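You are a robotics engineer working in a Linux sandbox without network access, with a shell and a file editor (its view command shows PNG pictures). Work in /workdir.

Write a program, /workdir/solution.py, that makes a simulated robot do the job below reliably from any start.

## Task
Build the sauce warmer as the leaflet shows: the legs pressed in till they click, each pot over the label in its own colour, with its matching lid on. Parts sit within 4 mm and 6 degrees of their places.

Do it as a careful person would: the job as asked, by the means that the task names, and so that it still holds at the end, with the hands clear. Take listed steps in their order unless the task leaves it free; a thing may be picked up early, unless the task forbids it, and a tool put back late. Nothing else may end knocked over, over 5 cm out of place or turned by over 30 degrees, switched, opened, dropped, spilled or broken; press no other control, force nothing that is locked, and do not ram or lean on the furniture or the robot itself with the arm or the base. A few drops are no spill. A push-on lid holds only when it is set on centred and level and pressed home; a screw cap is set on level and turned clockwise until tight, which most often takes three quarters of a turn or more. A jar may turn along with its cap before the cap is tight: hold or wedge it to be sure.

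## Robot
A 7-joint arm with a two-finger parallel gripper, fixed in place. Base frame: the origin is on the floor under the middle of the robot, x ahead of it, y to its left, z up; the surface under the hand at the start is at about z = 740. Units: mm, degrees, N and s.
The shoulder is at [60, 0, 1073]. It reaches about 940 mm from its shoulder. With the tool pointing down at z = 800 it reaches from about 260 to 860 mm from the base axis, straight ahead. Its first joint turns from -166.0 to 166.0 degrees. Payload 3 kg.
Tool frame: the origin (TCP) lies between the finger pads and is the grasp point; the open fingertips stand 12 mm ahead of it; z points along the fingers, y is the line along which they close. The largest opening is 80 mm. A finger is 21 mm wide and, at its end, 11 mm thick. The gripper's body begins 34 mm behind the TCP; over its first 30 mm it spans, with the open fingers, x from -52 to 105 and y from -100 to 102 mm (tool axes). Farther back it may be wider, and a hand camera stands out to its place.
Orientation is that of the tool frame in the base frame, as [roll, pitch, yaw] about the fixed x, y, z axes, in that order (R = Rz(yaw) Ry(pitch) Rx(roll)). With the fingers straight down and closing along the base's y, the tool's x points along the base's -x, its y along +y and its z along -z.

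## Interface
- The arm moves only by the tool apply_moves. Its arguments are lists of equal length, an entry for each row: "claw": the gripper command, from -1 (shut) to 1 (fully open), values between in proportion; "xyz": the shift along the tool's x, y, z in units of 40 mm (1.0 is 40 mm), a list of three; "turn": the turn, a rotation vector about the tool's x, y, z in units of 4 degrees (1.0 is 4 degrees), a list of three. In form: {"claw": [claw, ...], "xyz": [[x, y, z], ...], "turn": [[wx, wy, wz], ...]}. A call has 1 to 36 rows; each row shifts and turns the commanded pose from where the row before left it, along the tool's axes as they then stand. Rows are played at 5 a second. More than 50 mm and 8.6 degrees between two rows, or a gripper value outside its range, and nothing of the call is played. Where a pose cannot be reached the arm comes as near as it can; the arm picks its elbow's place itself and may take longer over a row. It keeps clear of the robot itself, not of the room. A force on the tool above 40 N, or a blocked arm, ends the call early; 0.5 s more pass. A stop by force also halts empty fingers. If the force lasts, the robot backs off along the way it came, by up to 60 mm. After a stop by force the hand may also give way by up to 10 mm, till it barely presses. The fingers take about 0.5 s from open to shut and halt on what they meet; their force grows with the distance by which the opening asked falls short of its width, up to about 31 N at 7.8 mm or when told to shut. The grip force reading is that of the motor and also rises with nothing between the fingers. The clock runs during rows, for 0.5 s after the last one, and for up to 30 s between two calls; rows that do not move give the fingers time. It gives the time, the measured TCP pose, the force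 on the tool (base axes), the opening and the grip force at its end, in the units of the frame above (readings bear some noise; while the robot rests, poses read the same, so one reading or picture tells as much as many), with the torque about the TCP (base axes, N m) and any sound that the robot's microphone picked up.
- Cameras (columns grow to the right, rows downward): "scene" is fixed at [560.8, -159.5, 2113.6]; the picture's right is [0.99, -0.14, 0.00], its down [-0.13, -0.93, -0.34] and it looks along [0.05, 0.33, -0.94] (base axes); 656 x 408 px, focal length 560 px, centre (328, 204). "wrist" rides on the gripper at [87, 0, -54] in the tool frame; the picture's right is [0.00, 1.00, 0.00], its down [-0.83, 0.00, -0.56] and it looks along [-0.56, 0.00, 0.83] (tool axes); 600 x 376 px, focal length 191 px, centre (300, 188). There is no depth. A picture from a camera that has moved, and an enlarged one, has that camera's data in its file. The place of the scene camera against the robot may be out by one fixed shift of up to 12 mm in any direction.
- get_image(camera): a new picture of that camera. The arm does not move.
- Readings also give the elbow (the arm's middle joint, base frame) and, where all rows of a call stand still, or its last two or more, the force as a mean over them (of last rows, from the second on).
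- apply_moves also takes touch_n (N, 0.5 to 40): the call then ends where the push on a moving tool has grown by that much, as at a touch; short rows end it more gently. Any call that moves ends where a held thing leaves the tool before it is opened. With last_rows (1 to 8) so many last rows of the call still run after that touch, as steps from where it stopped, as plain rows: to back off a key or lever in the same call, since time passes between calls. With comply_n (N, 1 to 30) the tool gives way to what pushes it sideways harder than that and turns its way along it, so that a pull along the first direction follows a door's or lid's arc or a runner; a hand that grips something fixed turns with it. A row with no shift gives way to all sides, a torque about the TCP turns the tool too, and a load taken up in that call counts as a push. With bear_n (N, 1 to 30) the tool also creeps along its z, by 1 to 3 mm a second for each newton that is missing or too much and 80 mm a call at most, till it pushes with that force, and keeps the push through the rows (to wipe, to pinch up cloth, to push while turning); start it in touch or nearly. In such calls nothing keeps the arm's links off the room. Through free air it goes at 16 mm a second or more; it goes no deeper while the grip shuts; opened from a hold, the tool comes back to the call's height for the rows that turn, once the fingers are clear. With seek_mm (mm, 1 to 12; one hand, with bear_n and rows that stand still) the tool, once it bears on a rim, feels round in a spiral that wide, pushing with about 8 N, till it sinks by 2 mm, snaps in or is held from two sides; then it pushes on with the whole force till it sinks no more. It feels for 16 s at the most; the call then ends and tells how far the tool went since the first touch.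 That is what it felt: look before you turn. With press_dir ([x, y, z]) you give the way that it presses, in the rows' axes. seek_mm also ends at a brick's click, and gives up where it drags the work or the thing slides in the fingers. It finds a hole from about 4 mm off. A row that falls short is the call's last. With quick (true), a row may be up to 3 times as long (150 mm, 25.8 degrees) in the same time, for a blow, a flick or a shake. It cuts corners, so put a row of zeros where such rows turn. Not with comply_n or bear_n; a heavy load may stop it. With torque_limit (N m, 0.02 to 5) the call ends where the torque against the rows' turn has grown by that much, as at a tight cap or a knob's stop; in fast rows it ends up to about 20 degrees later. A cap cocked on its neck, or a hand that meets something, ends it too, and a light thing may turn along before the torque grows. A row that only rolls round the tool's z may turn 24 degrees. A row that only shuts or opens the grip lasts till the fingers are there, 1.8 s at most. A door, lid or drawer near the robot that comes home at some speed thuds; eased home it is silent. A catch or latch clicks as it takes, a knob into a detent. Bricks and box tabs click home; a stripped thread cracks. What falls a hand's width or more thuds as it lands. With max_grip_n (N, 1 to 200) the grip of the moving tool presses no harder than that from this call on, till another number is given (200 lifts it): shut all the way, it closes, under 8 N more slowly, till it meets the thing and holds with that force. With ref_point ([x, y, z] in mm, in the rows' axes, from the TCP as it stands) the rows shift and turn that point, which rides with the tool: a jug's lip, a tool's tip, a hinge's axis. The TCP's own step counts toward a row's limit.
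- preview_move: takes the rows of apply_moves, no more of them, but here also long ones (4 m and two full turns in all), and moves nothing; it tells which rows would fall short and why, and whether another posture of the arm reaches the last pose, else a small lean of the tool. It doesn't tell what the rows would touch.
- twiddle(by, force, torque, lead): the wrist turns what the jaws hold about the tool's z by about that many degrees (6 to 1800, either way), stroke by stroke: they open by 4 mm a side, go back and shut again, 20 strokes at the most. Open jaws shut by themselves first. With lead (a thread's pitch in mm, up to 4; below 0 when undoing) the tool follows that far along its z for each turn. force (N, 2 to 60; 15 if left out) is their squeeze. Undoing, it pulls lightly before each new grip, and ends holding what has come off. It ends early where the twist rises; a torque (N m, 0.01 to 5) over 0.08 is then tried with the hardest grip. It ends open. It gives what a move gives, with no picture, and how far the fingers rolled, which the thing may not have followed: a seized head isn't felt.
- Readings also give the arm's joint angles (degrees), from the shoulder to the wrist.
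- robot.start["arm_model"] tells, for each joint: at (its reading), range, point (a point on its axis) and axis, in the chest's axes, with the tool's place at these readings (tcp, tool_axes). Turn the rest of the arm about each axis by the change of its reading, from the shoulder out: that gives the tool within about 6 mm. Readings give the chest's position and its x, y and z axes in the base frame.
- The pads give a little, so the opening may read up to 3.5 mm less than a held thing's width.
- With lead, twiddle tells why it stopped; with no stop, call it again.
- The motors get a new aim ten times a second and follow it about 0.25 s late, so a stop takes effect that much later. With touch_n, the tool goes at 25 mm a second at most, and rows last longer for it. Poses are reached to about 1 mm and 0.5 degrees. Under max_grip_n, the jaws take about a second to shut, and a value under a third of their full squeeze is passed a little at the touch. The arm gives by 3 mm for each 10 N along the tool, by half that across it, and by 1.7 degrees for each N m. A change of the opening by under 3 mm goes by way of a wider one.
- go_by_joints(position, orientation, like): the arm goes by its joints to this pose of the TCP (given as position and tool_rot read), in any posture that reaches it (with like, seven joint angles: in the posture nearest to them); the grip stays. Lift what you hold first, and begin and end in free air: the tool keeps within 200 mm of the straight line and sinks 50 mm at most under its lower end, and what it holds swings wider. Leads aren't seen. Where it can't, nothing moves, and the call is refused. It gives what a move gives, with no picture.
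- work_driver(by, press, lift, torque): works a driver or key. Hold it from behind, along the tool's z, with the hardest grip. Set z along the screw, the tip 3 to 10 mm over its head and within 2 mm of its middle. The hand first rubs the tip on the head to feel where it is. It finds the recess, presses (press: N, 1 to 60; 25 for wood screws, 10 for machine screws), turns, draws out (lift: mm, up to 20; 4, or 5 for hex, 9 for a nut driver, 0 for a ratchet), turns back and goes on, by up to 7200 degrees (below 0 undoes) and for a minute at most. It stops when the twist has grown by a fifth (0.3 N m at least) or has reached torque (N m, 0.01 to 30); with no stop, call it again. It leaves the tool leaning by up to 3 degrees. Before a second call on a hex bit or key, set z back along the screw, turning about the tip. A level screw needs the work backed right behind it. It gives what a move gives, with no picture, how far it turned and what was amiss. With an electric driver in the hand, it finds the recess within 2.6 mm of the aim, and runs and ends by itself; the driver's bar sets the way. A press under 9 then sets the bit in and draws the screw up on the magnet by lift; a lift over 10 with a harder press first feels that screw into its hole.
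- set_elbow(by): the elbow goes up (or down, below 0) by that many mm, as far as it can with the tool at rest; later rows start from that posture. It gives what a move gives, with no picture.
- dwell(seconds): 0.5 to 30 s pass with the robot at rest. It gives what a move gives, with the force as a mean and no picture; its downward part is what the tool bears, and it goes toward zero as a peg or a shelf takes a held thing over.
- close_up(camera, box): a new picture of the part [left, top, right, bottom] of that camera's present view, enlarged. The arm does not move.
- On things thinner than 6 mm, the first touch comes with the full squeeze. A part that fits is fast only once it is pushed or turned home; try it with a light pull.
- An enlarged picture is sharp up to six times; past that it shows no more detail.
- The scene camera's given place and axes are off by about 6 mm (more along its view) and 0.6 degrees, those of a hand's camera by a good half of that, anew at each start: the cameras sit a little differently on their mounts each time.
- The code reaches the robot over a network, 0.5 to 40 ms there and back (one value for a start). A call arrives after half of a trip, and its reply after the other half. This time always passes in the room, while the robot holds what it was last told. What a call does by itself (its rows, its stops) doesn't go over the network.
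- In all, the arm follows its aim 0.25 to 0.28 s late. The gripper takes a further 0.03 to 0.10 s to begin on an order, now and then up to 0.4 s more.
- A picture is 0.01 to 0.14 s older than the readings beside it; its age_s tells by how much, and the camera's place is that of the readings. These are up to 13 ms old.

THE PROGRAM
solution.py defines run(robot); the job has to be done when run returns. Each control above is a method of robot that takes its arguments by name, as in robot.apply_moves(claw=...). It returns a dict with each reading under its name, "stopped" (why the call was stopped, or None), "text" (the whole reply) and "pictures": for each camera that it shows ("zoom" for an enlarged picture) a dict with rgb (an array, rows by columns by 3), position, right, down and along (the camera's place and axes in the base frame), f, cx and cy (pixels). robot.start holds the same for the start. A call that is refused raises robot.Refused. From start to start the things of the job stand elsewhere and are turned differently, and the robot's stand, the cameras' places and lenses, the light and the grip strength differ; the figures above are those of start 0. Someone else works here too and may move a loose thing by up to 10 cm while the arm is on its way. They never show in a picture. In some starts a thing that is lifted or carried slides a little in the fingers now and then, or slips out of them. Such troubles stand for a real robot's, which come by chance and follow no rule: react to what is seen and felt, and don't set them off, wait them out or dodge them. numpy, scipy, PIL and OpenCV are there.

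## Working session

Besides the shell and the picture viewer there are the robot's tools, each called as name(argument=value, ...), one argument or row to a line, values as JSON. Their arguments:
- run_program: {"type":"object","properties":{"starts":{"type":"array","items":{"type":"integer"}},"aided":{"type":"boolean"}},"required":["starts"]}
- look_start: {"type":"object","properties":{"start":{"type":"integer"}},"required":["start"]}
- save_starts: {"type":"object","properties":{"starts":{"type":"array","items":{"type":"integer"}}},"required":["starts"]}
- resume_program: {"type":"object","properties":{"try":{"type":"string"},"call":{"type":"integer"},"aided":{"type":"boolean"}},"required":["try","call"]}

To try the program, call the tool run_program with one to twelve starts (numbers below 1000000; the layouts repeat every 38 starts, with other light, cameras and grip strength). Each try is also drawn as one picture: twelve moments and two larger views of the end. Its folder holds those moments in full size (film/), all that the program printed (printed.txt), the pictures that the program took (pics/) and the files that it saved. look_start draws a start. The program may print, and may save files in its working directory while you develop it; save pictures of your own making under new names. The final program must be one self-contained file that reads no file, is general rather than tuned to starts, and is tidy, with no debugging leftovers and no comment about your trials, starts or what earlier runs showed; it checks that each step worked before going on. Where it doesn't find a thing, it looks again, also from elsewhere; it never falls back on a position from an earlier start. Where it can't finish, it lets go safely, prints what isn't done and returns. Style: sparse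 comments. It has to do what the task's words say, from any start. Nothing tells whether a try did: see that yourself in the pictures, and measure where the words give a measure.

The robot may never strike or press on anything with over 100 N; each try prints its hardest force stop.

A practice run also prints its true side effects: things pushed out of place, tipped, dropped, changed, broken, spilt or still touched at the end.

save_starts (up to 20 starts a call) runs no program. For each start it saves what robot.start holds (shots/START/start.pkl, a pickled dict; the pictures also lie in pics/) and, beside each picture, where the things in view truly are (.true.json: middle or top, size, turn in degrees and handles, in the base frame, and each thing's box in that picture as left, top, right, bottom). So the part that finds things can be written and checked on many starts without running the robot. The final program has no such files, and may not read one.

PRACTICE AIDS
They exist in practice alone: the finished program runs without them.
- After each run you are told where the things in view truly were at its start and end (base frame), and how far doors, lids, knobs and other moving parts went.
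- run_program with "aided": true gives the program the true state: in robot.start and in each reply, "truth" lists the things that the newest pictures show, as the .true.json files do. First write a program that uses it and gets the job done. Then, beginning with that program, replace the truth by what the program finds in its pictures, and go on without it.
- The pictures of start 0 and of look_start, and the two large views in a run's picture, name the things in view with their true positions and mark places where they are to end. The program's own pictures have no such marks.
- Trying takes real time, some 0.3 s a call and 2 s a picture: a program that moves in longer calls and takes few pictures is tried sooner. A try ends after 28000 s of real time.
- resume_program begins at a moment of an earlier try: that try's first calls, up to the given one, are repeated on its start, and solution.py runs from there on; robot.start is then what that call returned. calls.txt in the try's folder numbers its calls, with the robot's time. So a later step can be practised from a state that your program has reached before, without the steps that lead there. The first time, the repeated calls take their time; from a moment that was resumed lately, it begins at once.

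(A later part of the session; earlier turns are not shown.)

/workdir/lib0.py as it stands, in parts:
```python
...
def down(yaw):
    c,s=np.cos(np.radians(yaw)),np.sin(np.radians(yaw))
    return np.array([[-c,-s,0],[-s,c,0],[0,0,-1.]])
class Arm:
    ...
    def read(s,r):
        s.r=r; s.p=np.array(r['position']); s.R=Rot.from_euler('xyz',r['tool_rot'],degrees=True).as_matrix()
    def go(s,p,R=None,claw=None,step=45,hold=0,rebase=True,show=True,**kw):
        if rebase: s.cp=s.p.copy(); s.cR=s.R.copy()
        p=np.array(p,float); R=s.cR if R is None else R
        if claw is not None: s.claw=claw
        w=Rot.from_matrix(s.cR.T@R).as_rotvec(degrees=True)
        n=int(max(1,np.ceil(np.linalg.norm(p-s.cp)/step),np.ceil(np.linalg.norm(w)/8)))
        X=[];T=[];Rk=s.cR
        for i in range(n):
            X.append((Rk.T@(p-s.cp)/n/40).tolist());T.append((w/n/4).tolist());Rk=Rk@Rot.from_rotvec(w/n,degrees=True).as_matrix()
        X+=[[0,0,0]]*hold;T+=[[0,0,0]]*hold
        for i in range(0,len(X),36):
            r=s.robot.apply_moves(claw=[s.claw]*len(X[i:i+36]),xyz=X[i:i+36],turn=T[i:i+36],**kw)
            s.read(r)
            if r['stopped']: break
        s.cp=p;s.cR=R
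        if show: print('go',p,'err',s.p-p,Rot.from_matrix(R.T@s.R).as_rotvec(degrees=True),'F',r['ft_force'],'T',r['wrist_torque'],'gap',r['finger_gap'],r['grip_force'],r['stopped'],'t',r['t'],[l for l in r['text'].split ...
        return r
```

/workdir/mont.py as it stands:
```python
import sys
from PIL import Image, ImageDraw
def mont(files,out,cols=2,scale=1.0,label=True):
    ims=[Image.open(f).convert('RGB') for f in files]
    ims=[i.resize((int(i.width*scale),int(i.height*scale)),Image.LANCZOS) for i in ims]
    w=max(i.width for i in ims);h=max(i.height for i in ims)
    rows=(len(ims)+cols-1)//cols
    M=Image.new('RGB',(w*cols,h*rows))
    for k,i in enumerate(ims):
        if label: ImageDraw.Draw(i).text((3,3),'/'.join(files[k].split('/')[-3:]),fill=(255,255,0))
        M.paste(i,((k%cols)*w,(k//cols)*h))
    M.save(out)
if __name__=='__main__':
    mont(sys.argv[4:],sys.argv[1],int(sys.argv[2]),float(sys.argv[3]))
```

View /workdir/tmp/a.png

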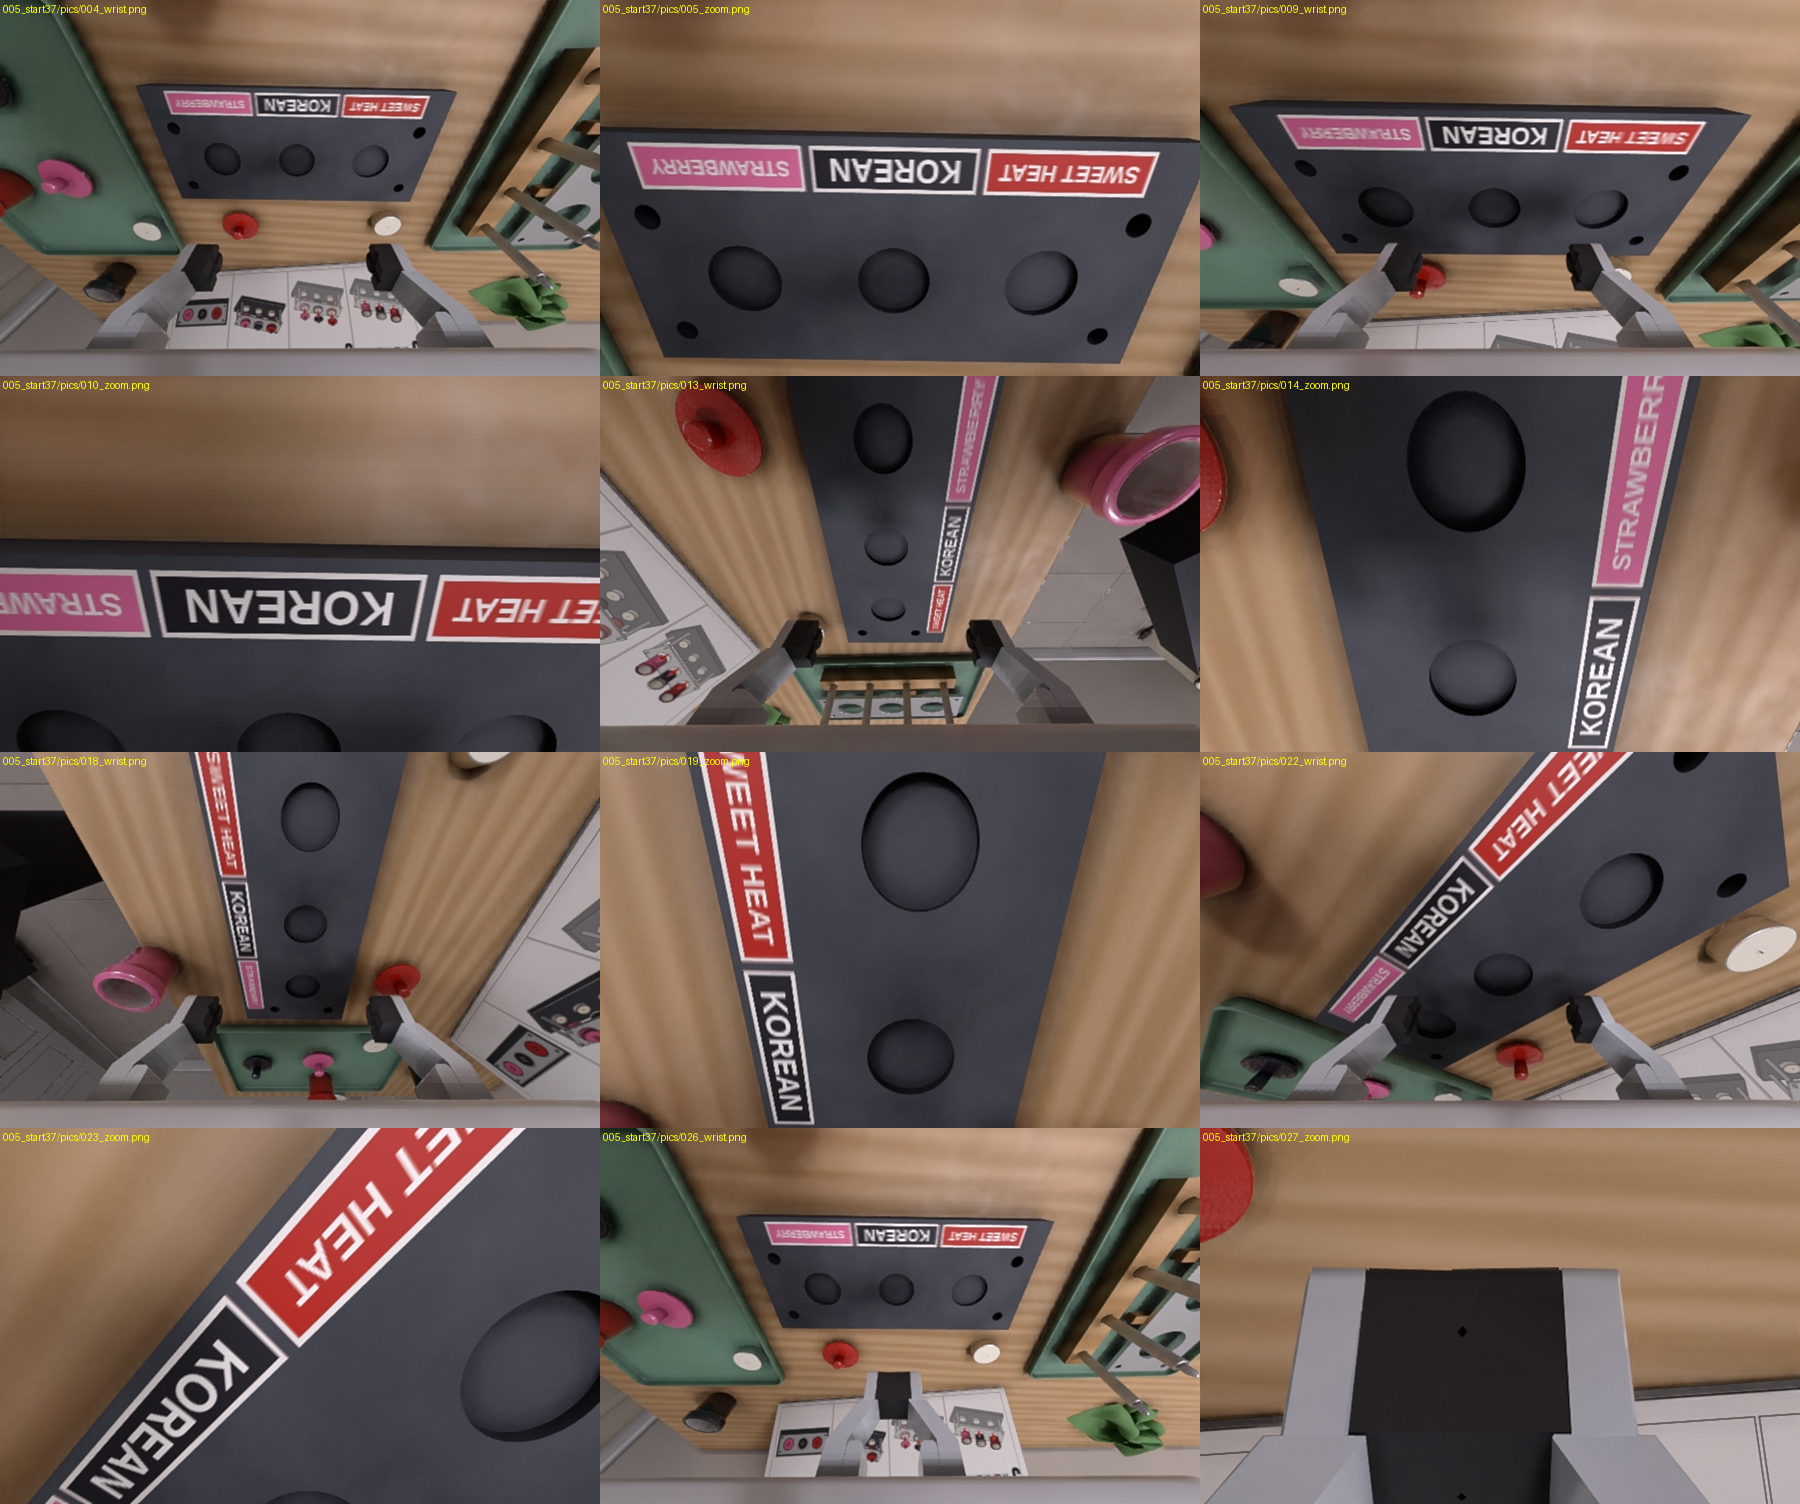

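View /workdir/runs/005_start37/film.png

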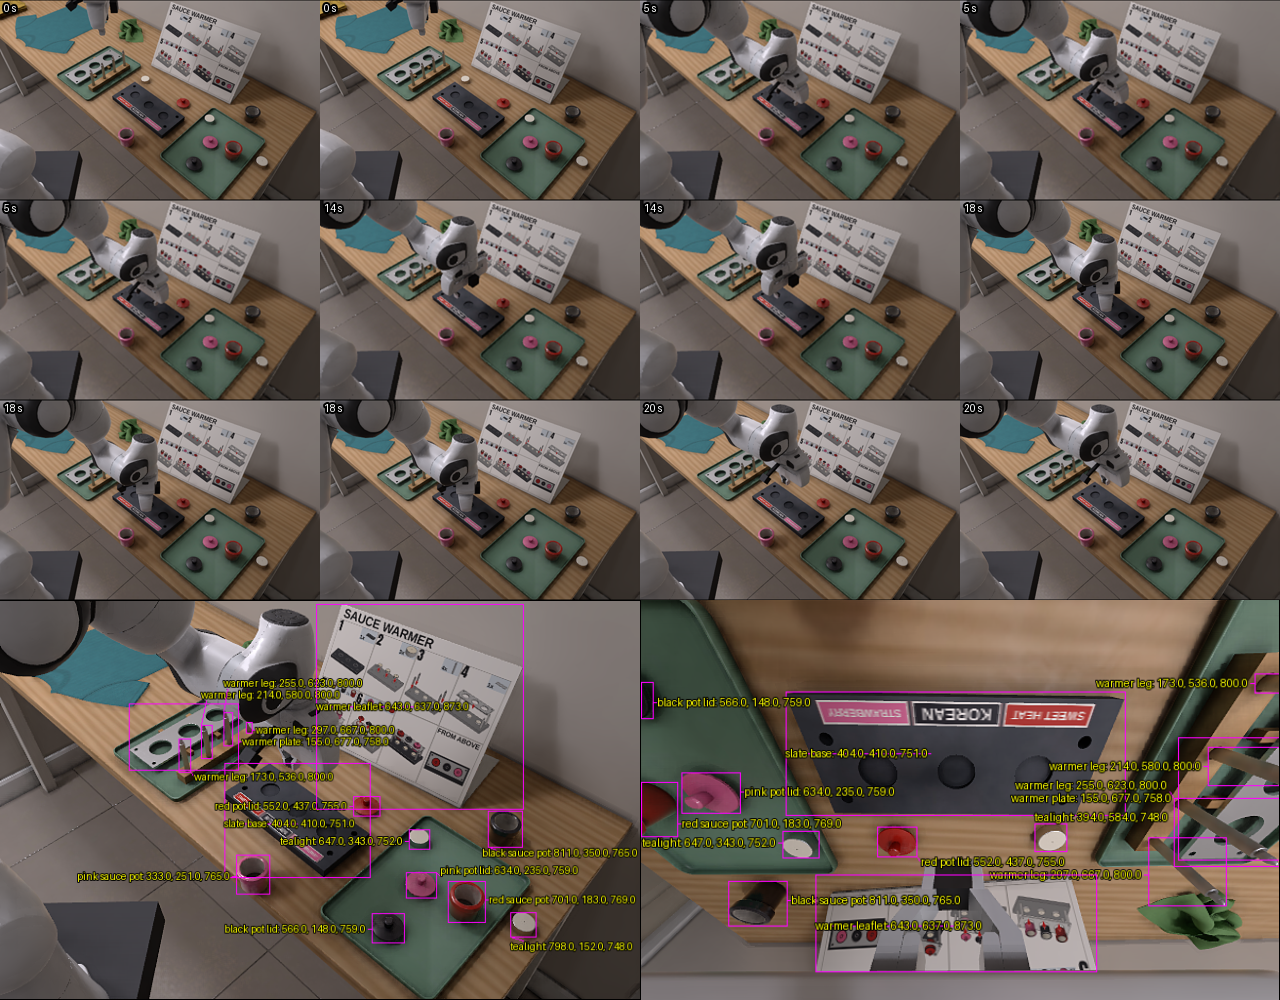

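```bash
cd /workdir; cat > dev.py <<'E'
import numpy as np, json, cv2, glob, pickle
from PIL import Image
np.set_printoptions(suppress=True,precision=2,linewidth=200)
def load(png):
    d=json.load(open(png[:-4]+'.json'))
    for k in ('position','right','down','along'): d[k]=np.array(d[k])
    d['rgb']=np.array(Image.open(png).convert('RGB'))
    return d
def proj(c,P):
    q=(np.asarray(P,float)-c['position'])@np.array([c['right'],c['down'],c['along']]).T
    return np.stack([c['cx']+c['f']*q[...,0]/q[...,2],c['cy']+c['f']*q[...,1]/q[...,2]],-1)
def ray(c,u,v):
    return c['along']+c['right']*(u-c['cx'])/c['f']+c['down']*(v-c['cy'])/c['f']
def back(c,u,v,z):
    d=ray(c,u,v); return c['position']+d*(z-c['position'][2])/d[2]
def rect(c,ctr,yaw,z,hw,hh,res):
    x,y=np.meshgrid(np.arange(-hw,hw,res),-np.arange(-hh,hh,res))
    cs,sn=np.cos(np.radians(yaw)),np.sin(np.radians(yaw))
    P=np.stack([ctr[0]+cs*x-sn*y,ctr[1]+sn*x+cs*y,np.full_like(x,z)],-1)
    uv=(proj(c,P)-0.5).astype(np.float32)
    return cv2.remap(c['rgb'],uv[...,0],uv[...,1],cv2.INTER_CUBIC)
def save(a,f): Image.fromarray(np.clip(a,0,255).astype(np.uint8)).save(f)
E
python3 - <<'E'
from dev import *
c=load('runs/004_start1/pics/006_zoom.png')
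# homography from the four top corners
src=np.float32([[71.5,53.5],[608.5,131.5],[574,355],[16,274]])
dst=np.float32([[145,-63.5],[-145,-63.5],[-145,63.5],[145,63.5]])
H=cv2.getPerspectiveTransform(src,dst)
f=lambda p: cv2.perspectiveTransform(np.float32([p]),H)[0]
print(f([[94,123.5],[558,191.5],[537.5,313],[64,242],[158,194],[312.5,217],[468,240],[120,194],[196,194],[112,66.5],[258,87.5],[252,121.5],[105,100],[263,89],[410,110],[406,144],[257,122],[414,110.5],[563,132],[559,167],[410,145]]))
S=np.array([[4,0,620],[0,-4,280],[0,0,1.]])
save(cv2.warpPerspective(c['rgb'],S@H,(1240,560),flags=cv2.INTER_CUBIC)*1.4,'tmp/a.png')
E
```

```text
[[ 124.34  -25.41]
 [-123.46  -25.06]
 [-123.01   43.75]
 [ 124.85   42.53]
 [  82.88    8.79]
 [   1.18    9.1 ]
 [ -81.03    9.33]
 [ 102.29   11.84]
 [  63.43    5.73]
 [ 122.23  -59.4 ]
 [  43.51  -59.51]
 [  42.79  -39.55]
 [ 121.62  -39.63]
 [  40.73  -59.07]
 [ -38.52  -59.27]
 [ -39.8   -39.47]
 [  40.13  -39.67]
 [ -40.67  -59.32]
 [-121.03  -59.4 ]
 [-121.91  -39.03]
 [ -41.99  -39.23]]
```

View /workdir/tmp/a.png

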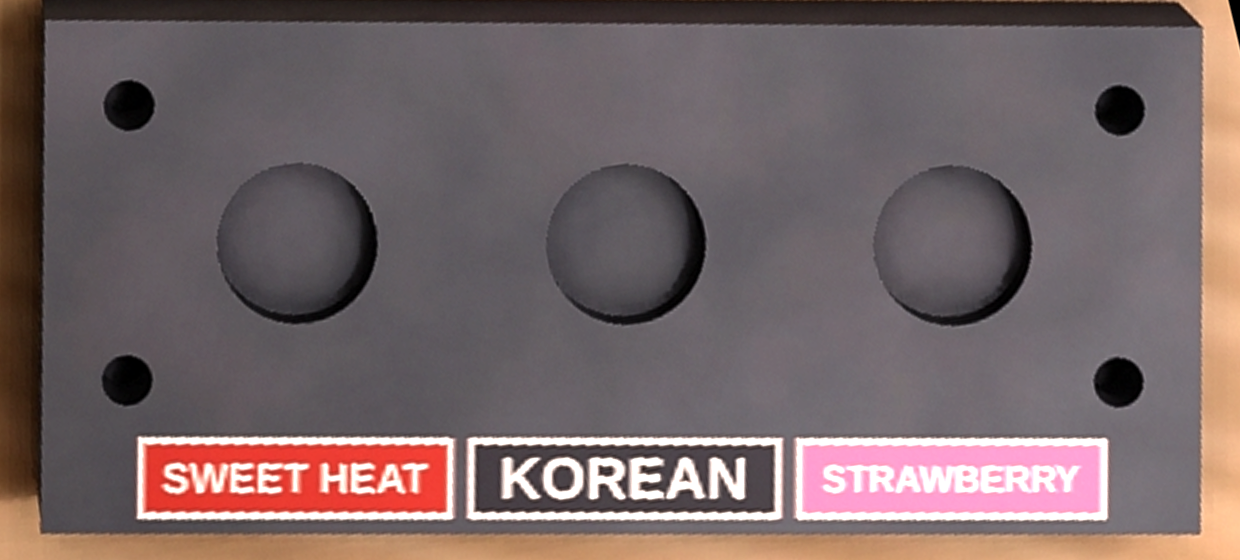

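```bash
cd /workdir; cat > t_cal.py <<'E'
from dev import *
import sys
from scipy.spatial.transform import Rotation as Rot
from scipy.optimize import least_squares
from scipy.ndimage import map_coordinates, gaussian_filter1d
def circ(x,y,r,n):
    a=np.linspace(0,2*np.pi,n,endpoint=False); N=np.c_[np.cos(a),np.sin(a),0*a]
    return np.array([x,y,0])+r*N,N
def seg(a,b,nr,n):
    t=np.linspace(0.08,0.92,n)[:,None]; return np.r_[a,0]*(1-t)+np.r_[b,0]*t,np.tile(np.r_[nr,0],(n,1))
def model(g):
    hx,y0,hy,hr,wx,wr,lx,lw,ly,lh=g
    F=[]
    for sx in (-1,1):
        for sy in (-1,1): F.append((*circ(sx*hx,y0+sy*hy,hr,32),1))
    for k in (-1,0,1):
        F.append((*circ(k*wx,y0,wr,40),1))
        x=k*lx
        F+= [(*seg([x-lw,ly+s*lh],[x+lw,ly+s*lh],[0,s],16),-1) for s in (-1,1)]
        F+= [(*seg([x+s*lw,ly-lh],[x+s*lw,ly+lh],[s,0],6),-1) for s in (-1,1)]
    F+=[(*seg([-145,63.5],[145,63.5],[0,1],30),1)]
    return np.vstack([f[0] for f in F]),np.vstack([f[1] for f in F]),np.concatenate([[f[2]]*len(f[0]) for f in F])
def corr(c,m):
    R=np.array([c['right'],c['down'],c['along']]).T
    R2=R@Rot.from_rotvec(m[3:],degrees=True).as_matrix()
    return dict(c,position=c['position']+R@m[:3],right=R2[:,0],down=R2[:,1],along=R2[:,2])
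def place(P,b,vec=False):
    return P@Rot.from_euler('z',b[2],degrees=True).as_matrix().T+(0 if vec else np.array([b[0],b[1],b[3]]))
def measure(c,P,N,pol,w):
    s=np.linspace(-w,w,41)
    uv=proj(c,P[:,None]+s[None,:,None]*N[:,None])
    g=np.sqrt(c['rgb'].astype(float).mean(2))
    I=map_coordinates(g,[uv[...,1]-.5,uv[...,0]-.5],order=1,cval=np.nan)
    D=gaussian_filter1d(I,2,axis=1,order=1)*pol[:,None]
    ok=np.isfinite(D).all(1); D=np.nan_to_num(D); k=D.argmax(1); ok&=(k>1)&(k<39)&(D.max(1)>0.03); k=np.clip(k,1,39); i=np.arange(len(k))
    a,b,d=D[i,k-1],D[i,k],D[i,k+1]; off=np.clip(0.5*(a-d)/(a-2*b+d-1e-9),-1,1)
    Q=P+N*(s[k]+off*(s[1]-s[0]))[:,None]
    u=proj(c,Q); t=proj(c,Q+np.cross([0,0,1],N))-u; m=np.c_[t[:,1],-t[:,0]]; m/=np.linalg.norm(m,axis=1)[:,None]
    return ok,u,m
def solve(cams,b0,freeg=True,freef=False):
    g0=np.array([124,8.5,34.5,6.25,82,20,82,39.5,-49.5,10])
    x=np.r_[b0,762,np.zeros(6),g0,np.zeros(2)]
    for w in (5,4,3,2,1.5,1.5):
        P,N,pol=model(x[10:20])
        M=[measure(corr(c,x[4:10]),place(P,x),place(N,x,True),pol,w) for c in cams]
        def res(x,raw=False):
            P=place(model(x[10:20])[0],x)
            r=[]
            for c,(ok,u,m) in zip(cams,M):
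                cc=corr(c,x[4:10]); cc['f']=c['f']*(1+x[20]/100)
                r.append((((proj(cc,P)-u)*m).sum(1))[ok])
            if raw: return r
            return np.concatenate(r+[(x[10:20]-g0)*(0.3 if w<3 and freeg else 30),[(x[3]-762)*30],x[20:]*(0.1 if freef else 100)])
        x=least_squares(res,x,loss='soft_l1' if w>2.5 else 'cauchy',f_scale=0.4).x
    print('base',x[:4],'mount',x[4:10],'\ngeom',x[10:20],x[20:],'\nmad',np.array([np.median(abs(r)) for r in res(x,True)]))
    return x
if __name__=='__main__':
    fs=[f for f in sorted(glob.glob('runs/005_start37/pics/*.png'))[2:] if 'scene' not in f][:-1]
    cams=[load(f) for f in fs]
    solve(cams,[404,410,-46]); solve(cams,[404,410,-46],freef=True)
E
python3 t_cal.py; cat runs/005_start37/pics/005_zoom.json
```

```text
base [403.84 409.92 -45.49 762.  ] mount [ 2.32  0.15 -2.31 -0.21  0.41 -0.31] 
geom [124.44   8.33  34.13   5.81  82.25  19.9   82.5   39.53 -49.86  10.24] [0. 0.] 
mad [0.26 0.21 0.21 0.17 0.38 0.23 0.27 0.24 0.26 0.24 0.25]
base [403.83 409.92 -45.34 762.  ] mount [ 2.09  0.15 -2.34 -0.21  0.49 -0.43] 
geom [124.42   8.33  34.13   5.81  82.24  19.9   82.49  39.53 -49.85  10.24] [0.03 0.  ] 
mad [0.26 0.2  0.22 0.17 0.38 0.23 0.27 0.23 0.26 0.24 0.25]
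{"position": [342.2, 349.4, 952.7], "right": [-0.7068, 0.7074, -0.0048], "down": [0.5832, 0.5866, 0.5619], "along": [0.4003, 0.3944, -0.8271], "f": 382.6, "cx": 300.0, "cy": 336.0, "age_s": 0.039}
```

```bash
cd /workdir; cat lib0.py > solution.py; cat >> solution.py <<'E'
def run(robot):
    a=Arm(robot)
    T={t['name']:t for t in robot.start['truth']}
    b=np.array(T['slate base']['centre'])
    r=a.go([b[0],b[1],1000],down(45))
    for dx,dy,yaw,z in ((0,0,45,900),(60,-60,45,880),(-60,60,45,880),(0,0,135,900),(0,0,-45,900),(-30,-30,-135,900),(-30,-30,-45,900),(0,0,45,830)):
        r=a.go([b[0]+dx,b[1]+dy,z],down(yaw),hold=2)
        robot.close_up(camera='wrist',box=[100,0,500,250])
    print('zero moves')
    for i in range(5):
        r=robot.apply_moves(claw=[1],xyz=[[0,0,0]],turn=[[0,0,0]]); a.read(r); print(r['position'],r['tool_rot'])
    robot.close_up(camera='wrist',box=[100,0,500,250])
    print('dwell')
    for i in range(3):
        r=robot.dwell(seconds=0.5); a.read(r); print(r['position'],r['tool_rot'],r['ft_force'])
    robot.close_up(camera='wrist',box=[100,0,500,250])
    print('small moves')
    for i in range(8):
        r=robot.apply_moves(claw=[1],xyz=[[0,0,0.3/40]],turn=[[0,0,0]]); a.read(r); print(r['position'],r['tool_rot'])
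    robot.close_up(camera='wrist',box=[100,0,500,250])
    print('2mm moves')
    for i in range(8):
        r=robot.apply_moves(claw=[1],xyz=[[0,0,-2/40]],turn=[[0,0,0]]); a.read(r); print(r['position'],r['tool_rot'])
    robot.close_up(camera='wrist',box=[100,0,500,250])
    print('touch moves')
    for i in range(6):
        r=robot.apply_moves(claw=[1],xyz=[[0,0,-2/40]],turn=[[0,0,0]],touch_n=5); a.read(r); print(r['position'],r['tool_rot'])
    robot.close_up(camera='wrist',box=[100,0,500,250])
    print('10mm moves')
    for i in range(6):
        r=robot.apply_moves(claw=[1]*3,xyz=[[0,0,-10/40],[0,0,0],[0,0,0]],turn=[[0,0,0]]*3); a.read(r); print(r['position'],r['tool_rot'])
    robot.close_up(camera='wrist',box=[100,0,500,250])
E
```

```text
(no output)
```

run_program(
  starts=[37],
  aided=true,
)

```text
start 37: the program ran to its end; ended at 52 s after 59 calls; force stops 0; side effects: none; picture: runs/006_start37/film.png
truly, at the start (base frame, mm): slate base middle [404.0, 410.0, 751.0], turned -46.0 degrees; warmer plate middle [155.0, 677.0, 758.0], turned 46.0 degrees; tealight middle [647.0, 343.0, 752.0], turned 26.0 degrees; red sauce pot middle [701.0, 183.0, 769.0], turned -36.0 degrees; red pot lid middle [552.0, 437.0, 755.0], turned 95.0 degrees; tealight middle [394.0, 584.0, 748.0], turned 168.0 degrees; black sauce pot middle [811.0, 350.0, 765.0], turned -119.0 degrees; black pot lid middle [566.0, 148.0, 759.0], turned 135.0 degrees; tealight middle [798.0, 152.0, 748.0], turned -35.0 degrees; pink sauce pot middle [333.0, 251.0, 765.0], turned -150.0 degrees; pink pot lid middle [634.0, 235.0, 759.0], turned 31.0 degrees; warmer leg middle [173.0, 536.0, 800.0], turned 136.0 degrees; warmer leg middle [214.0,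 580.0, 800.0], turned 136.0 degrees; warmer leg middle [255.0, 623.0, 800.0], turned 136.0 degrees; warmer leg middle [297.0, 667.0, 800.0], turned 136.0 degrees; green leg tray middle [180.0, 653.0, 753.0], turned -44.0 degrees
truly, at the end (base frame, mm): slate base middle [404.0, 410.0, 751.0], turned -46.0 degrees; warmer plate middle [155.0, 677.0, 758.0], turned 46.0 degrees; tealight middle [647.0, 343.0, 752.0], turned 26.0 degrees; red sauce pot middle [701.0, 183.0, 769.0], turned -36.0 degrees; red pot lid middle [552.0, 437.0, 755.0], turned 95.0 degrees; tealight middle [394.0, 584.0, 748.0], turned 168.0 degrees; black sauce pot middle [811.0, 350.0, 765.0], turned -119.0 degrees; black pot lid middle [566.0, 148.0, 759.0], turned 135.0 degrees; tealight middle [798.0, 152.0, 748.0], turned -35.0 degrees; pink sauce pot middle [333.0, 251.0, 765.0], turned -150.0 degrees; pink pot lid middle [634.0, 235.0, 759.0], turned 31.0 degrees; warmer leg middle [173.0, 536.0, 800.0], turned 136.0 degrees; green leg tray middle [180.0, 653.0, 753.0], turned -44.0 degrees; warmer leaflet middle [643.0, 637.0, 873.0], turned -39.0 degrees; green pot tray middle [643.0, 212.0, 747.0], turned -45.0 degrees
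1, 0.03, -0.02] gap 79.9 0.1 None t 4.9 []
go [344. 470. 880.] err [-1.5 -0.6  0.8] [ 0.3  0.2 -0. ] F [0.0, 0.2, -0.1] T [0.03, -0.01, 0.02] gap 79.9 0.1 None t 6.7 []
go [404. 410. 900.] err [0.7 2.7 0.1] [ 0.2 -0.1 -0.1] F [0.1, 0.0, 0.0] T [0.01, 0.02, 0.01] gap 79.9 0.0 None t 10.1 []
go [404. 410. 900.] err [1.4 0.4 1.1] [0.29 0.12 9.5 ] F [0.4, 0.4, -0.3] T [0.0, -0.01, 0.01] gap 79.9 0.1 None t 15.4 []
go [374. 380. 900.] err [-0.7  0.4 -0.3] [-0.4  0.2  0. ] F [0.6, 1.0, 0.3] T [-0.02, -0.01, -0.01] gap 79.9 0.1 None t 18.6 []
go [374. 380. 900.] err [-1.4  0.5  0.1] [0.09 0.21 6.2 ] F [-0.2, -0.1, 0.4] T [-0.02, 0.0, -0.01] gap 79.9 0.1 None t 21.6 []
go [404. 410. 830.] err [-31.5 -29.6  70. ] [-0.01  0.16 96.3 ] F [-0.3, 0.1, -0.4] T [-0.04, 0.01, 0.02] gap 79.9 0.2 None t 22.4 []
zero moves
[372.5, 380.4, 900.0] [-179.9, -0.1, 128.7]
[372.5, 380.4, 900.0] [-179.9, -0.1, 128.7]
[372.5, 380.4, 900.0] [-179.9, -0.1, 128.7]
[372.5, 380.4, 900.0] [-179.9, -0.1, 128.7]
[372.5, 380.4, 900.0] [-179.9, -0.1, 128.7]
dwell
[372.5, 380.4, 900.0] [-179.9, -0.1, 128.7] [-0.5, 0.6, -0.1]
[372.5, 380.4, 900.0] [-179.9, -0.1, 128.7] [0.5, 0.3, 0.5]
[372.5, 380.4, 900.0] [-179.9, -0.1, 128.7] [0.0, 0.8, 0.1]
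small moves
[372.3, 380.4, 899.8] [-179.9, -0.1, 128.7]
[372.3, 380.1, 898.9] [-179.9, -0.1, 128.7]
[372.2, 380.0, 899.0] [-179.9, -0.1, 128.7]
[372.4, 380.3, 898.1] [-179.9, -0.2, 128.7]
[372.4, 380.3, 898.1] [-179.9, -0.1, 128.7]
[372.5, 380.5, 898.1] [-179.9, -0.1, 128.7]
[372.2, 380.2, 898.0] [-179.9, -0.2, 128.7]
[372.2, 380.2, 897.1] [-179.9, -0.1, 128.7]
2mm moves
[372.4, 380.0, 899.2] [-179.9, -0.1, 128.7]
[372.2, 380.1, 900.6] [-179.9, -0.1, 128.7]
[372.4, 380.2, 902.7] [-179.9, -0.1, 128.7]
[372.2, 380.1, 905.0] [-179.9, -0.1, 128.7]
[373.0, 380.3, 907.1] [-179.9, -0.2, 128.7]
[373.2, 380.3, 909.5] [-179.9, -0.2, 128.7]
[373.0, 380.2, 911.9] [-179.9, -0.1, 128.7]
[372.1, 380.2, 913.9] [-179.9, -0.1, 128.7]
touch moves
[372.1, 380.3, 915.2] [-180.0, -0.1, 128.7]
[372.1, 380.1, 917.5] [-179.9, -0.2, 128.7]
[373.0, 380.2, 919.5] [-179.9, -0.1, 128.7]
[373.5, 380.3, 921.4] [-179.9, -0.1, 128.7]
[372.1, 380.2, 923.4] [-179.9, -0.2, 128.7]
[372.3, 380.3, 925.4] [-179.9, -0.2, 128.7]
10mm moves
[371.3, 380.3, 934.2] [-179.9, -0.1, 128.7]
[371.3, 380.7, 944.9] [-179.9, -0.2, 128.7]
[371.6, 380.4, 954.9] [-179.9, -0.1, 128.7]
[372.1, 379.5, 964.8] [-179.9, -0.2, 128.7]
[371.9, 379.5, 974.2] [-179.9, -0.1, 128.7]
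[371.5, 380.6, 984.9] [-179.9, -0.1, 128.7]
```

```bash
cd /workdir; cat > t_cal2.py <<'E'
from t_cal import *
fs=[f for f in sorted(glob.glob('runs/006_start37/pics/*.png'))[2:] if 'scene' not in f]
cams=[load(f) for f in fs]
x=solve(cams,[404,410,-46])
P,N,pol=model(x[10:20])
for c in cams:
    cc=corr(c,x[4:10]); ok,u,m=measure(cc,place(P,x),place(N,x,True),pol,1.5)
    f=lambda d:(((proj(cc,place(P,x[:4]+d))-u)*m).sum(1))[ok]
    r=least_squares(f,np.zeros(4),loss='cauchy',f_scale=0.4)
    print(c['position'],r.x,np.median(abs(r.fun)).round(2),ok.sum())
E
python3 t_cal2.py
```

```text
base [403.96 409.98 -45.66 762.  ] mount [ 2.35  0.77 -2.18 -0.04  0.37 -0.13] 
geom [124.23   8.4   34.08   5.84  82.14  19.87  82.21  39.56 -49.8   10.32] [0. 0.] 
mad [0.25 0.26 0.22 0.31 0.28 0.28 0.2  0.19 0.19 0.19 0.19 0.23 0.22 0.2 ]
[341.  349.6 954.3] [ 0.06 -0.17 -0.03  0.03] 0.21 410
[403.4 286.  930.7] [-0.05  0.28  0.02 -0.16] 0.23 353
[280.6 408.8 934.3] [ 0.19  0.04 -0.02 -0.3 ] 0.17 357
[465.6 351.5 953.3] [ 0.07 -0.12 -0.03  0.15] 0.29 331
[355.  481.5 954.4] [ 0.16  0.19 -0.    0.21] 0.2 360
[433.8 441.7 953.2] [0.05 0.07 0.   0.41] 0.26 395
[318.  447.9 953.7] [-0.06 -0.1  -0.01 -0.01] 0.17 357
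[318.1 448.  953.6] [ 0.02 -0.03  0.01  0.03] 0.19 357
[318.1 448.  953.6] [ 0.01 -0.01  0.01 -0.02] 0.19 357
[318.1 448.  953.6] [ 0.01 -0.02  0.01 -0.02] 0.19 357
[317.8 447.8 950.6] [-0.01 -0.01  0.   -0.05] 0.19 355
[317.5 447.9 967.3] [-0.16  0.05  0.04 -0.11] 0.19 363
[317.8 448.1 979.2] [0.04 0.1  0.02 0.01] 0.21 373
[ 317.3  448.2 1038.4] [-0.05 -0.01 -0.   -0.11] 0.2 409
```

```bash
cd /workdir
sed -i 's/rebase=True/rebase=False/; s/            if r\[.stopped.\]: break/            if r["stopped"]: p=s.p.copy(); R=s.R.copy(); break/' lib0.py
sed -i "s/\[l for l in r\['text'\].split('\\\\n') if 'sound' in l or 'hear' in l\]/{k:v for k,v in r.items() if k not in KNOWN}/" lib0.py
cat >> lib0.py <<'E'
KNOWN={'stopped', 'text', 't', 'position', 'tool_rot', 'ft_force', 'wrist_torque', 'finger_gap', 'grip_force', 'joint angles', 'elbow', "joints allow a turn about the tool's z of", 'chest position', 'chest axes', 'truth', 'pictures'}
def fine(a,p,R,tol=0.3):
    p=np.array(p,float)
    a.go(p,R,show=False)
    for i in range(5):
        e=p-a.p
        if np.linalg.norm(e[:2])<tol: break
        a.go(a.cp+e*0.8,R,show=False)
    print('fine',i,a.p-p)
def B(x,y,z=0):
    return np.array([403.96,409.98,762])+Rot.from_euler('z',-45.66,degrees=True).apply([x,y,z])
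def up(a,dz,**k): return a.go(a.cp+[0,0,dz],**k)
E
cat lib0.py > solution.py; cat >> solution.py <<'E'
def run(robot):
    a=Arm(robot)
    R=down(45)
    zoom=lambda b: robot.close_up(camera='wrist',box=b)
    for i,(x,y,z) in enumerate([(647,343,744),(394,584,740)]):
        a.go([x,y,930],R,claw=0.4)
        a.go([x,y,z+60]); zoom([200,130,400,255])
        a.go([x,y,z+21])
        up(a,0,claw=-1,hold=2)
        up(a,60); zoom([200,190,400,315])
        fine(a,B(82-82*i,8.5,40),R); zoom([200,190,400,315])
        r=up(a,-35,touch_n=6,step=3)
        print(r['text'])
        up(a,0,hold=2)
        up(a,0,claw=0.2,hold=2)
        up(a,40); zoom([200,170,400,295])
        up(a,100)
    a.go([173,536,930],R,claw=0)
    robot.get_image(camera='wrist'); zoom([250,130,350,192])
    a.go([173,536,880]); zoom([200,130,400,255])
    a.go([173,536,826])
    up(a,0,claw=-1,hold=2); zoom([200,170,400,295])
    up(a,50,step=15); zoom([200,130,400,255]); zoom([250,220,350,330])
    a.go([173,536,940])
    a.go(B(-124,-25.5,178))
    fine(a,B(-124,-25.5,78+5),R); zoom([250,140,350,202])
    for i in range(10):
        r=up(a,-3,touch_n=10)
        if r['stopped']: break
    zoom([250,140,350,202])
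E
```

```text
(no output)
```

run_program(
  starts=[37],
  aided=true,
)

```text
start 37: the program ran to its end; ended at 58 s after 65 calls; force stops 1, the hardest at 40 N; side effects: wm leg0 is still touched; picture: runs/007_start37/film.png
truly, at the start (base frame, mm): slate base middle [404.0, 410.0, 751.0], turned -46.0 degrees; warmer plate middle [155.0, 677.0, 758.0], turned 46.0 degrees; tealight middle [647.0, 343.0, 752.0], turned 26.0 degrees; red sauce pot middle [701.0, 183.0, 769.0], turned -36.0 degrees; red pot lid middle [552.0, 437.0, 755.0], turned 95.0 degrees; tealight middle [394.0, 584.0, 748.0], turned 168.0 degrees; black sauce pot middle [811.0, 350.0, 765.0], turned -119.0 degrees; black pot lid middle [566.0, 148.0, 759.0], turned 135.0 degrees; tealight middle [798.0, 152.0, 748.0], turned -35.0 degrees; pink sauce pot middle [333.0, 251.0, 765.0], turned -150.0 degrees; pink pot lid middle [634.0, 235.0, 759.0], turned 31.0 degrees; warmer leg middle [173.0, 536.0, 800.0], turned 136.0 degrees; warmer leg middle [214.0, 580.0, 800.0], turned 136.0 degrees; warmer leg middle [255.0, 623.0, 800.0], turned 136.0 degrees; warmer leg middle [297.0, 667.0, 800.0], turned 136.0 degrees; green leg tray middle [180.0, 653.0, 753.0], turned -44.0 degrees
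truly, at the end (base frame, mm): slate base middle [404.0, 410.0, 751.0], turned -46.0 degrees; warmer plate middle [155.0, 677.0, 758.0], turned 46.0 degrees; tealight middle [469.0, 357.0, 764.0], turned 26.0 degrees; red sauce pot middle [701.0, 183.0, 769.0], turned -36.0 degrees; red pot lid middle [552.0, 437.0, 755.0], turned 95.0 degrees; tealight middle [410.0, 417.0, 764.0], turned 168.0 degrees; black sauce pot middle [811.0, 350.0, 765.0], turned -119.0 degrees; black pot lid middle [566.0, 148.0, 759.0], turned 135.0 degrees; tealight middle [798.0, 152.0, 748.0], turned -35.0 degrees; pink sauce pot middle [333.0, 251.0, 765.0], turned -150.0 degrees; pink pot lid middle [634.0, 235.0, 759.0], turned 31.0 degrees; warmer leg middle [300.0, 481.0, 800.0], turned 136.0 degrees; warmer leg middle [214.0, 580.0, 800.0], turned 136.0 degrees; warmer leg middle [255.0, 623.0, 800.0], turned 136.0 degrees; warmer leg middle [297.0, 667.0, 800.0], turned 136.0 degrees; green leg tray middle [180.0, 653.0, 753.0], turned -44.0 degrees
t 45.5 {'stops so far': '1, the hardest at 40 N'}
go [173. 536. 940.] err [-0.1 -0.9 -1.7] [-0.1 -0.1 -0. ] F [-0.5, -0.1, -0.9] T [-0.01, 0.01, 0.02] gap 11.3 36.9 None t 46.5 {'stops so far': '1, the hardest at 40 N'}
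go [299.06 480.84 940.  ] err [ 0.74 -0.64 -0.5 ] [-0.1 -0.1 -0. ] F [-0.2, 0.1, -1.1] T [0.01, -0.01, 0.0] gap 11.3 37.2 None t 47.9 {'stops so far': '1, the hardest at 40 N'}
fine 2 [-0.16 -0.24  0.6 ]
go [299.71 480.91 843.76] err [-0.81 -0.11 -0.96] [-0.1 -0.2 -0. ] F [0.1, 0.7, -0.9] T [-0.01, 0.0, -0.03] gap 11.3 36.8 None t 51.2 {'stops so far': '1, the hardest at 40 N'}
go [299.71 480.91 840.76] err [-0.41 -0.11 -1.06] [-0.1 -0.2 -0. ] F [-0.8, -0.5, -1.4] T [0.0, 0.01, -0.01] gap 11.3 37.1 None t 52.0 {'stops so far': '1, the hardest at 40 N'}
go [299.71 480.91 837.76] err [-0.41 -0.31 -0.56] [-0.  -0.1 -0.1] F [-0.2, 0.1, -0.6] T [-0.04, -0.02, 0.03] gap 11.3 36.7 None t 52.7 {'stops so far': '1, the hardest at 40 N'}
go [299.71 480.91 834.76] err [-0.51 -0.41 -1.26] [-0.1 -0.2 -0. ] F [-0.2, -0.3, -1.1] T [-0.03, 0.02, 0.0] gap 11.3 37.2 None t 53.5 {'stops so far': '1, the hardest at 40 N'}
go [299.71 480.91 831.76] err [-0.51 -0.41 -0.36] [-0.1 -0.2 -0. ] F [0.4, 0.8, -0.2] T [0.0, 0.0, 0.01] gap 11.3 36.9 None t 54.2 {'stops so far': '1, the hardest at 40 N'}
go [299.71 480.91 828.76] err [-0.31 -0.51 -1.06] [-0.1 -0.2 -0. ] F [0.6, -0.7, -1.3] T [0.07, -0.01, -0.01] gap 11.3 36.7 None t 54.9 {'stops so far': '1, the hardest at 40 N'}
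go [299.71 480.91 825.76] err [-0.81 -0.41 -0.36] [-0.  -0.2 -0.1] F [-1.2, -0.2, -1.4] T [-0.08, -0.02, 0.0] gap 11.3 36.9 None t 55.7 {'heard': 'snap', 'stops so far': '1, the hardest at 40 N'}
go [299.71 480.91 822.76] err [-0.81 -0.31  2.64] [-0.  -0.1 -0.1] F [-2.3, -1.8, 6.0] T [-0.17, 0.03, 0.0] gap 11.3 36.8 None t 56.4 {'stops so far': '1, the hardest at 40 N'}
go [299.71 480.91 819.76] err [-0.81 -0.31  5.64] [-0.  -0.1 -0.1] F [-2.7, -4.1, 10.7] T [-0.14, 0.02, -0.03] gap 11.3 37.1 None t 57.1 {'stops so far': '1, the hardest at 40 N'}
go [299.  480.7 825.4] err [0. 0. 0.] [0. 0. 0.] F [-1.8, -2.4, 2.1] T [0.12, -0.18, 0.02] gap 11.3 37.1 stopped in row 1: the force on the tool changed by as much as was asked; the commanded pose now lies on the row's line, as far along as the tool got t 58.2 {'stops so far': '1, the hardest at 40 N', 'stopped in row 1': "the force on the tool changed by as much as was asked; the commanded pose now lies on the row's line, as far along as the tool got"}
```

```bash
cd /workdir; cut -c1-330 runs/007_start37/printed.txt | sed "s/{'stops so far[^}]*}//" | grep -v -e '^chest' -e '^elbow' -e '^joint' | head -50;  P=runs/007_start37/pics; python3 mont.py tmp/a.png 3 1 $(ls $P/*.png | tail -n +3 | sed -n '1,4p;9,20p')
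```

```text
go [647. 343. 930.] err [ 0.1 -1.1  0.3] [-0.4  0.1 -0.1] F [0.0, -0.1, 0.6] T [-0.02, 0.01, -0.01] gap 55.9 0.0 None t 2.6 {}
go [647. 343. 804.] err [0.3 0.2 1.6] [0.  0.  0.2] F [-0.5, 0.4, 0.9] T [0.01, -0.02, 0.0] gap 55.9 0.1 None t 3.7 {}
go [646.5 342.3 766.8] err [0. 0. 0.] [0. 0. 0.] F [0.0, 1.0, 0.4] T [-0.03, 0.0, 0.0] gap 55.9 0.1 stopped in row 1: the force on the tool passed its limit at 40 N (the readings are from after the stop); the commanded pose is now the measured one t 4.8 {'stops so far': '1, the hardest at 40 N', 'stopped in row 1': 'the force on
go [646.5 342.3 766.8] err [-0.2  0.1 -0.5] [ 0.1  0.  -0. ] F [0.0, -0.4, 0.6] T [0.03, 0.05, -0.02] gap 36.2 37.1 None t 6.1 {'mean force': [0.22, -0.18, -0.16], 'stops so far': '1, the hardest at 40 N'}
go [646.5 342.3 826.8] err [-2.1 -1.4 -0.8] [0.  0.1 0. ] F [0.6, 0.6, -0.3] T [0.03, -0.01, 0.02] gap 36.2 36.7 None t 7.0 
fine 2 [-0.05  0.03 -0.4 ]
go [468.2 356.9 778.3] err [0. 0. 0.] [0. 0. 0.] F [-0.5, 0.0, 1.2] T [0.04, 0.02, 0.04] gap 36.2 37.2 stopped in row 9: the force on the tool changed by as much as was asked; the commanded pose now lies on the row's line, as far along as the tool got t 12.5 {'stops so far': '1, the hardest at 40 N', 'stopped in row 9': "the for
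t: 12.5
position: [468.2, 356.9, 778.3]
tool_rot: [-179.9, 0.0, -135.2]
ft_force: [-0.5, 0.0, 1.2]
wrist_torque: [0.04, 0.02, 0.04]
finger_gap: 36.2
grip_force: 37.2
stops so far: 1, the hardest at 40 N
stopped in row 9: the force on the tool changed by as much as was asked; the commanded pose now lies on the row's line, as far along as the tool got
go [468.2 356.9 778.3] err [0. 0. 0.] [0. 0. 0.] F [-0.2, 0.8, 1.3] T [0.0, 0.01, -0.01] gap 36.2 37.1 None t 13.6 {'mean force': [0.3, 0.28, 0.38], 'stops so far': '1, the hardest at 40 N'}
go [468.2 356.9 778.3] err [0. 0. 0.] [0. 0. 0.] F [-0.2, 0.0, 0.6] T [0.02, -0.02, -0.01] gap 48.2 0.1 None t 14.9 {'mean force': [-0.07, -0.08, -0.01], 'stops so far': '1, the hardest at 40 N'}
go [468.2 356.9 818.3] err [-0.8 -0.4  2.9] [0. 0. 0.] F [-0.1, -0.2, 0.5] T [-0.02, 0.02, 0.0] gap 48.2 0.0 None t 15.8 
go [468.2 356.9 918.3] err [-1.6 -0.5  1.9] [0. 0. 0.] F [-0.5, -0.5, -0.3] T [0.02, 0.0, -0.03] gap 48.2 0.1 None t 17.0 
go [394. 584. 930.] err [-0.4  0.7  0.6] [ 0.2 -0.  -0.1] F [0.4, -0.1, -0.6] T [0.0, 0.01, 0.05] gap 56.3 0.0 None t 19.5 
go [394. 584. 800.] err [-1.3  0.2 -1.1] [ 0.2  0.1 -0.1] F [0.4, -0.4, 0.0] T [-0.01, 0.01, -0.01] gap 56.3 0.0 None t 21.4 
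go [394. 584. 761.] err [-1.   0.6 -1.3] [ 0.2  0.1 -0.1] F [-0.4, -0.6, 0.4] T [0.01, -0.01, 0.02] gap 56.3 0.0 None t 22.3 
go [394. 584. 761.] err [ 0.1  0.8 -1.5] [ 0.2  0.1 -0.1] F [0.5, -0.1, 0.2] T [0.03, -0.01, 0.0] gap 36.6 36.9 None t 24.4 {'mean force': [0.02, -0.06, -0.06], 'stops so far': '1, the hardest at 40 N'}
go [394. 584. 821.] err [-1.1 -0.6 -0.4] [ 0.2  0.2 -0.1] F [0.2, -0.4, -0.6] T [0.0, 0.0, 0.0] gap 36.6 37.2 None t 25.3 
fine 4 [ 0.36  0.18 -0.1 ]
go [410.2 416.3 775.3] err [0. 0. 0.] [0. 0. 0.] F [-1.0, -0.7, 0.6] T [0.01, 0.02, 0.01] gap 36.6 36.8 stopped in row 11: the force on the tool changed by as much as was asked; the commanded pose now lies on the row's line, as far along as the tool got t 33.2 {'stops so far': '1, the hardest at 40 N', 'stopped in row 11': "the 
t: 33.2
position: [410.2, 416.3, 775.3]
tool_rot: [-179.8, -0.1, -134.9]
ft_force: [-1.0, -0.7, 0.6]
wrist_torque: [0.01, 0.02, 0.01]
finger_gap: 36.6
grip_force: 36.8
stops so far: 1, the hardest at 40 N
stopped in row 11: the force on the tool changed by as much as was asked; the commanded pose now lies on the row's line, as far along as the tool got
go [410.2 416.3 775.3] err [0.  0.1 0. ] [0. 0. 0.] F [1.4, 0.0, 1.1] T [-0.01, 0.0, 0.0] gap 36.6 37.2 None t 34.4 {'mean force': [0.2, -0.39, 0.34], 'stops so far': '1, the hardest at 40 N'}
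go [410.2 416.3 775.3] err [-0.1  0.1 -0.1] [0. 0. 0.] F [0.3, 0.3, -0.7] T [0.02, -0.02, 0.02] gap 48.2 0.1 None t 35.7 {'mean force': [-0.21, -0.14, -0.08], 'stops so far': '1, the hardest at 40 N'}
go [410.2 416.3 815.3] err [1.1 0.  0.5] [ 0.  -0.1  0. ] F [-0.1, -1.0, -1.2] T [0.0, 0.01, 0.0] gap 48.2 0.0 None t 36.4 
go [410.2 416.3 915.3] err [ 0.7 -1.3  0.6] [ 0.  -0.1  0. ] F [0.1, 0.0, -1.3] T [-0.02, 0.01, 0.0] gap 48.2 0.1 None t 37.6 
go [173. 536. 930.] err [ 1.  -3.1 -0.4] [ 0.2 -0.  -0.1] F [0.2, -0.3, -0.4] T [0.0, 0.01, -0.02] gap 40.5 0.0 None t 40.1 
go [173. 536. 880.] err [ 0.9 -1.3 -1.7] [-0.1 -0.2 -0. ] F [0.6, -0.4, -0.2] T [0.0, 0.0, -0.03] gap 40.5 0.1 None t 41.9 
go [173. 536. 826.] err [ 0.1 -1.7 -0.5] [-0.1 -0.2 -0. ] F [0.0, -0.7, 2.0] T [0.02, 0.0, 0.0] gap 40.5 0.1 None t 42.8 
go [173. 536. 826.] err [ 0.  -1.6 -0.6] [-0.2 -0.2 -0.1] F [-0.6, 0.8, 0.0] T [0.01, 0.02, -0.05] gap 11.3 37.3 None t 44.2 {'mean force': [-0.2, 0.52, 0.0], 'stops so far': '1, the hardest at 40 N'}
go [173. 536. 876.] err [ 0.3 -0.4 -0.6] [-0.1 -0.2 -0. ] F [-0.5, -0.1, -0.5] T [-0.02, 0.0, 0.0] gap 11.3 37.2 None t 45.5 
go [173. 536. 940.] err [-0.1 -0.9 -1.7] [-0.1 -0.1 -0. ] F [-0.5, -0.1, -0.9] T [-0.01, 0.01, 0.02] gap 11.3 36.9 None t 46.5 
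go [299.06 480.84 940.  ] err [ 0.74 -0.64 -0.5 ] [-0.1 -0.1 -0. ] F [-0.2, 0.1, -1.1] T [0.01, -0.01, 0.0] gap 11.3 37.2 None t 47.9 
fine 2 [-0.16 -0.24  0.6 ]
go [299.71 480.91 843.76] err [-0.81 -0.11 -0.96] [-0.1 -0.2 -0. ] F [0.1, 0.7, -0.9] T [-0.01, 0.0, -0.03] gap 11.3 36.8 None t 51.2 
go [299.71 480.91 840.76] err [-0.41 -0.11 -1.06] [-0.1 -0.2 -0. ] F [-0.8, -0.5, -1.4] T [0.0, 0.01, -0.01] gap 11.3 37.1 None t 52.0 
```

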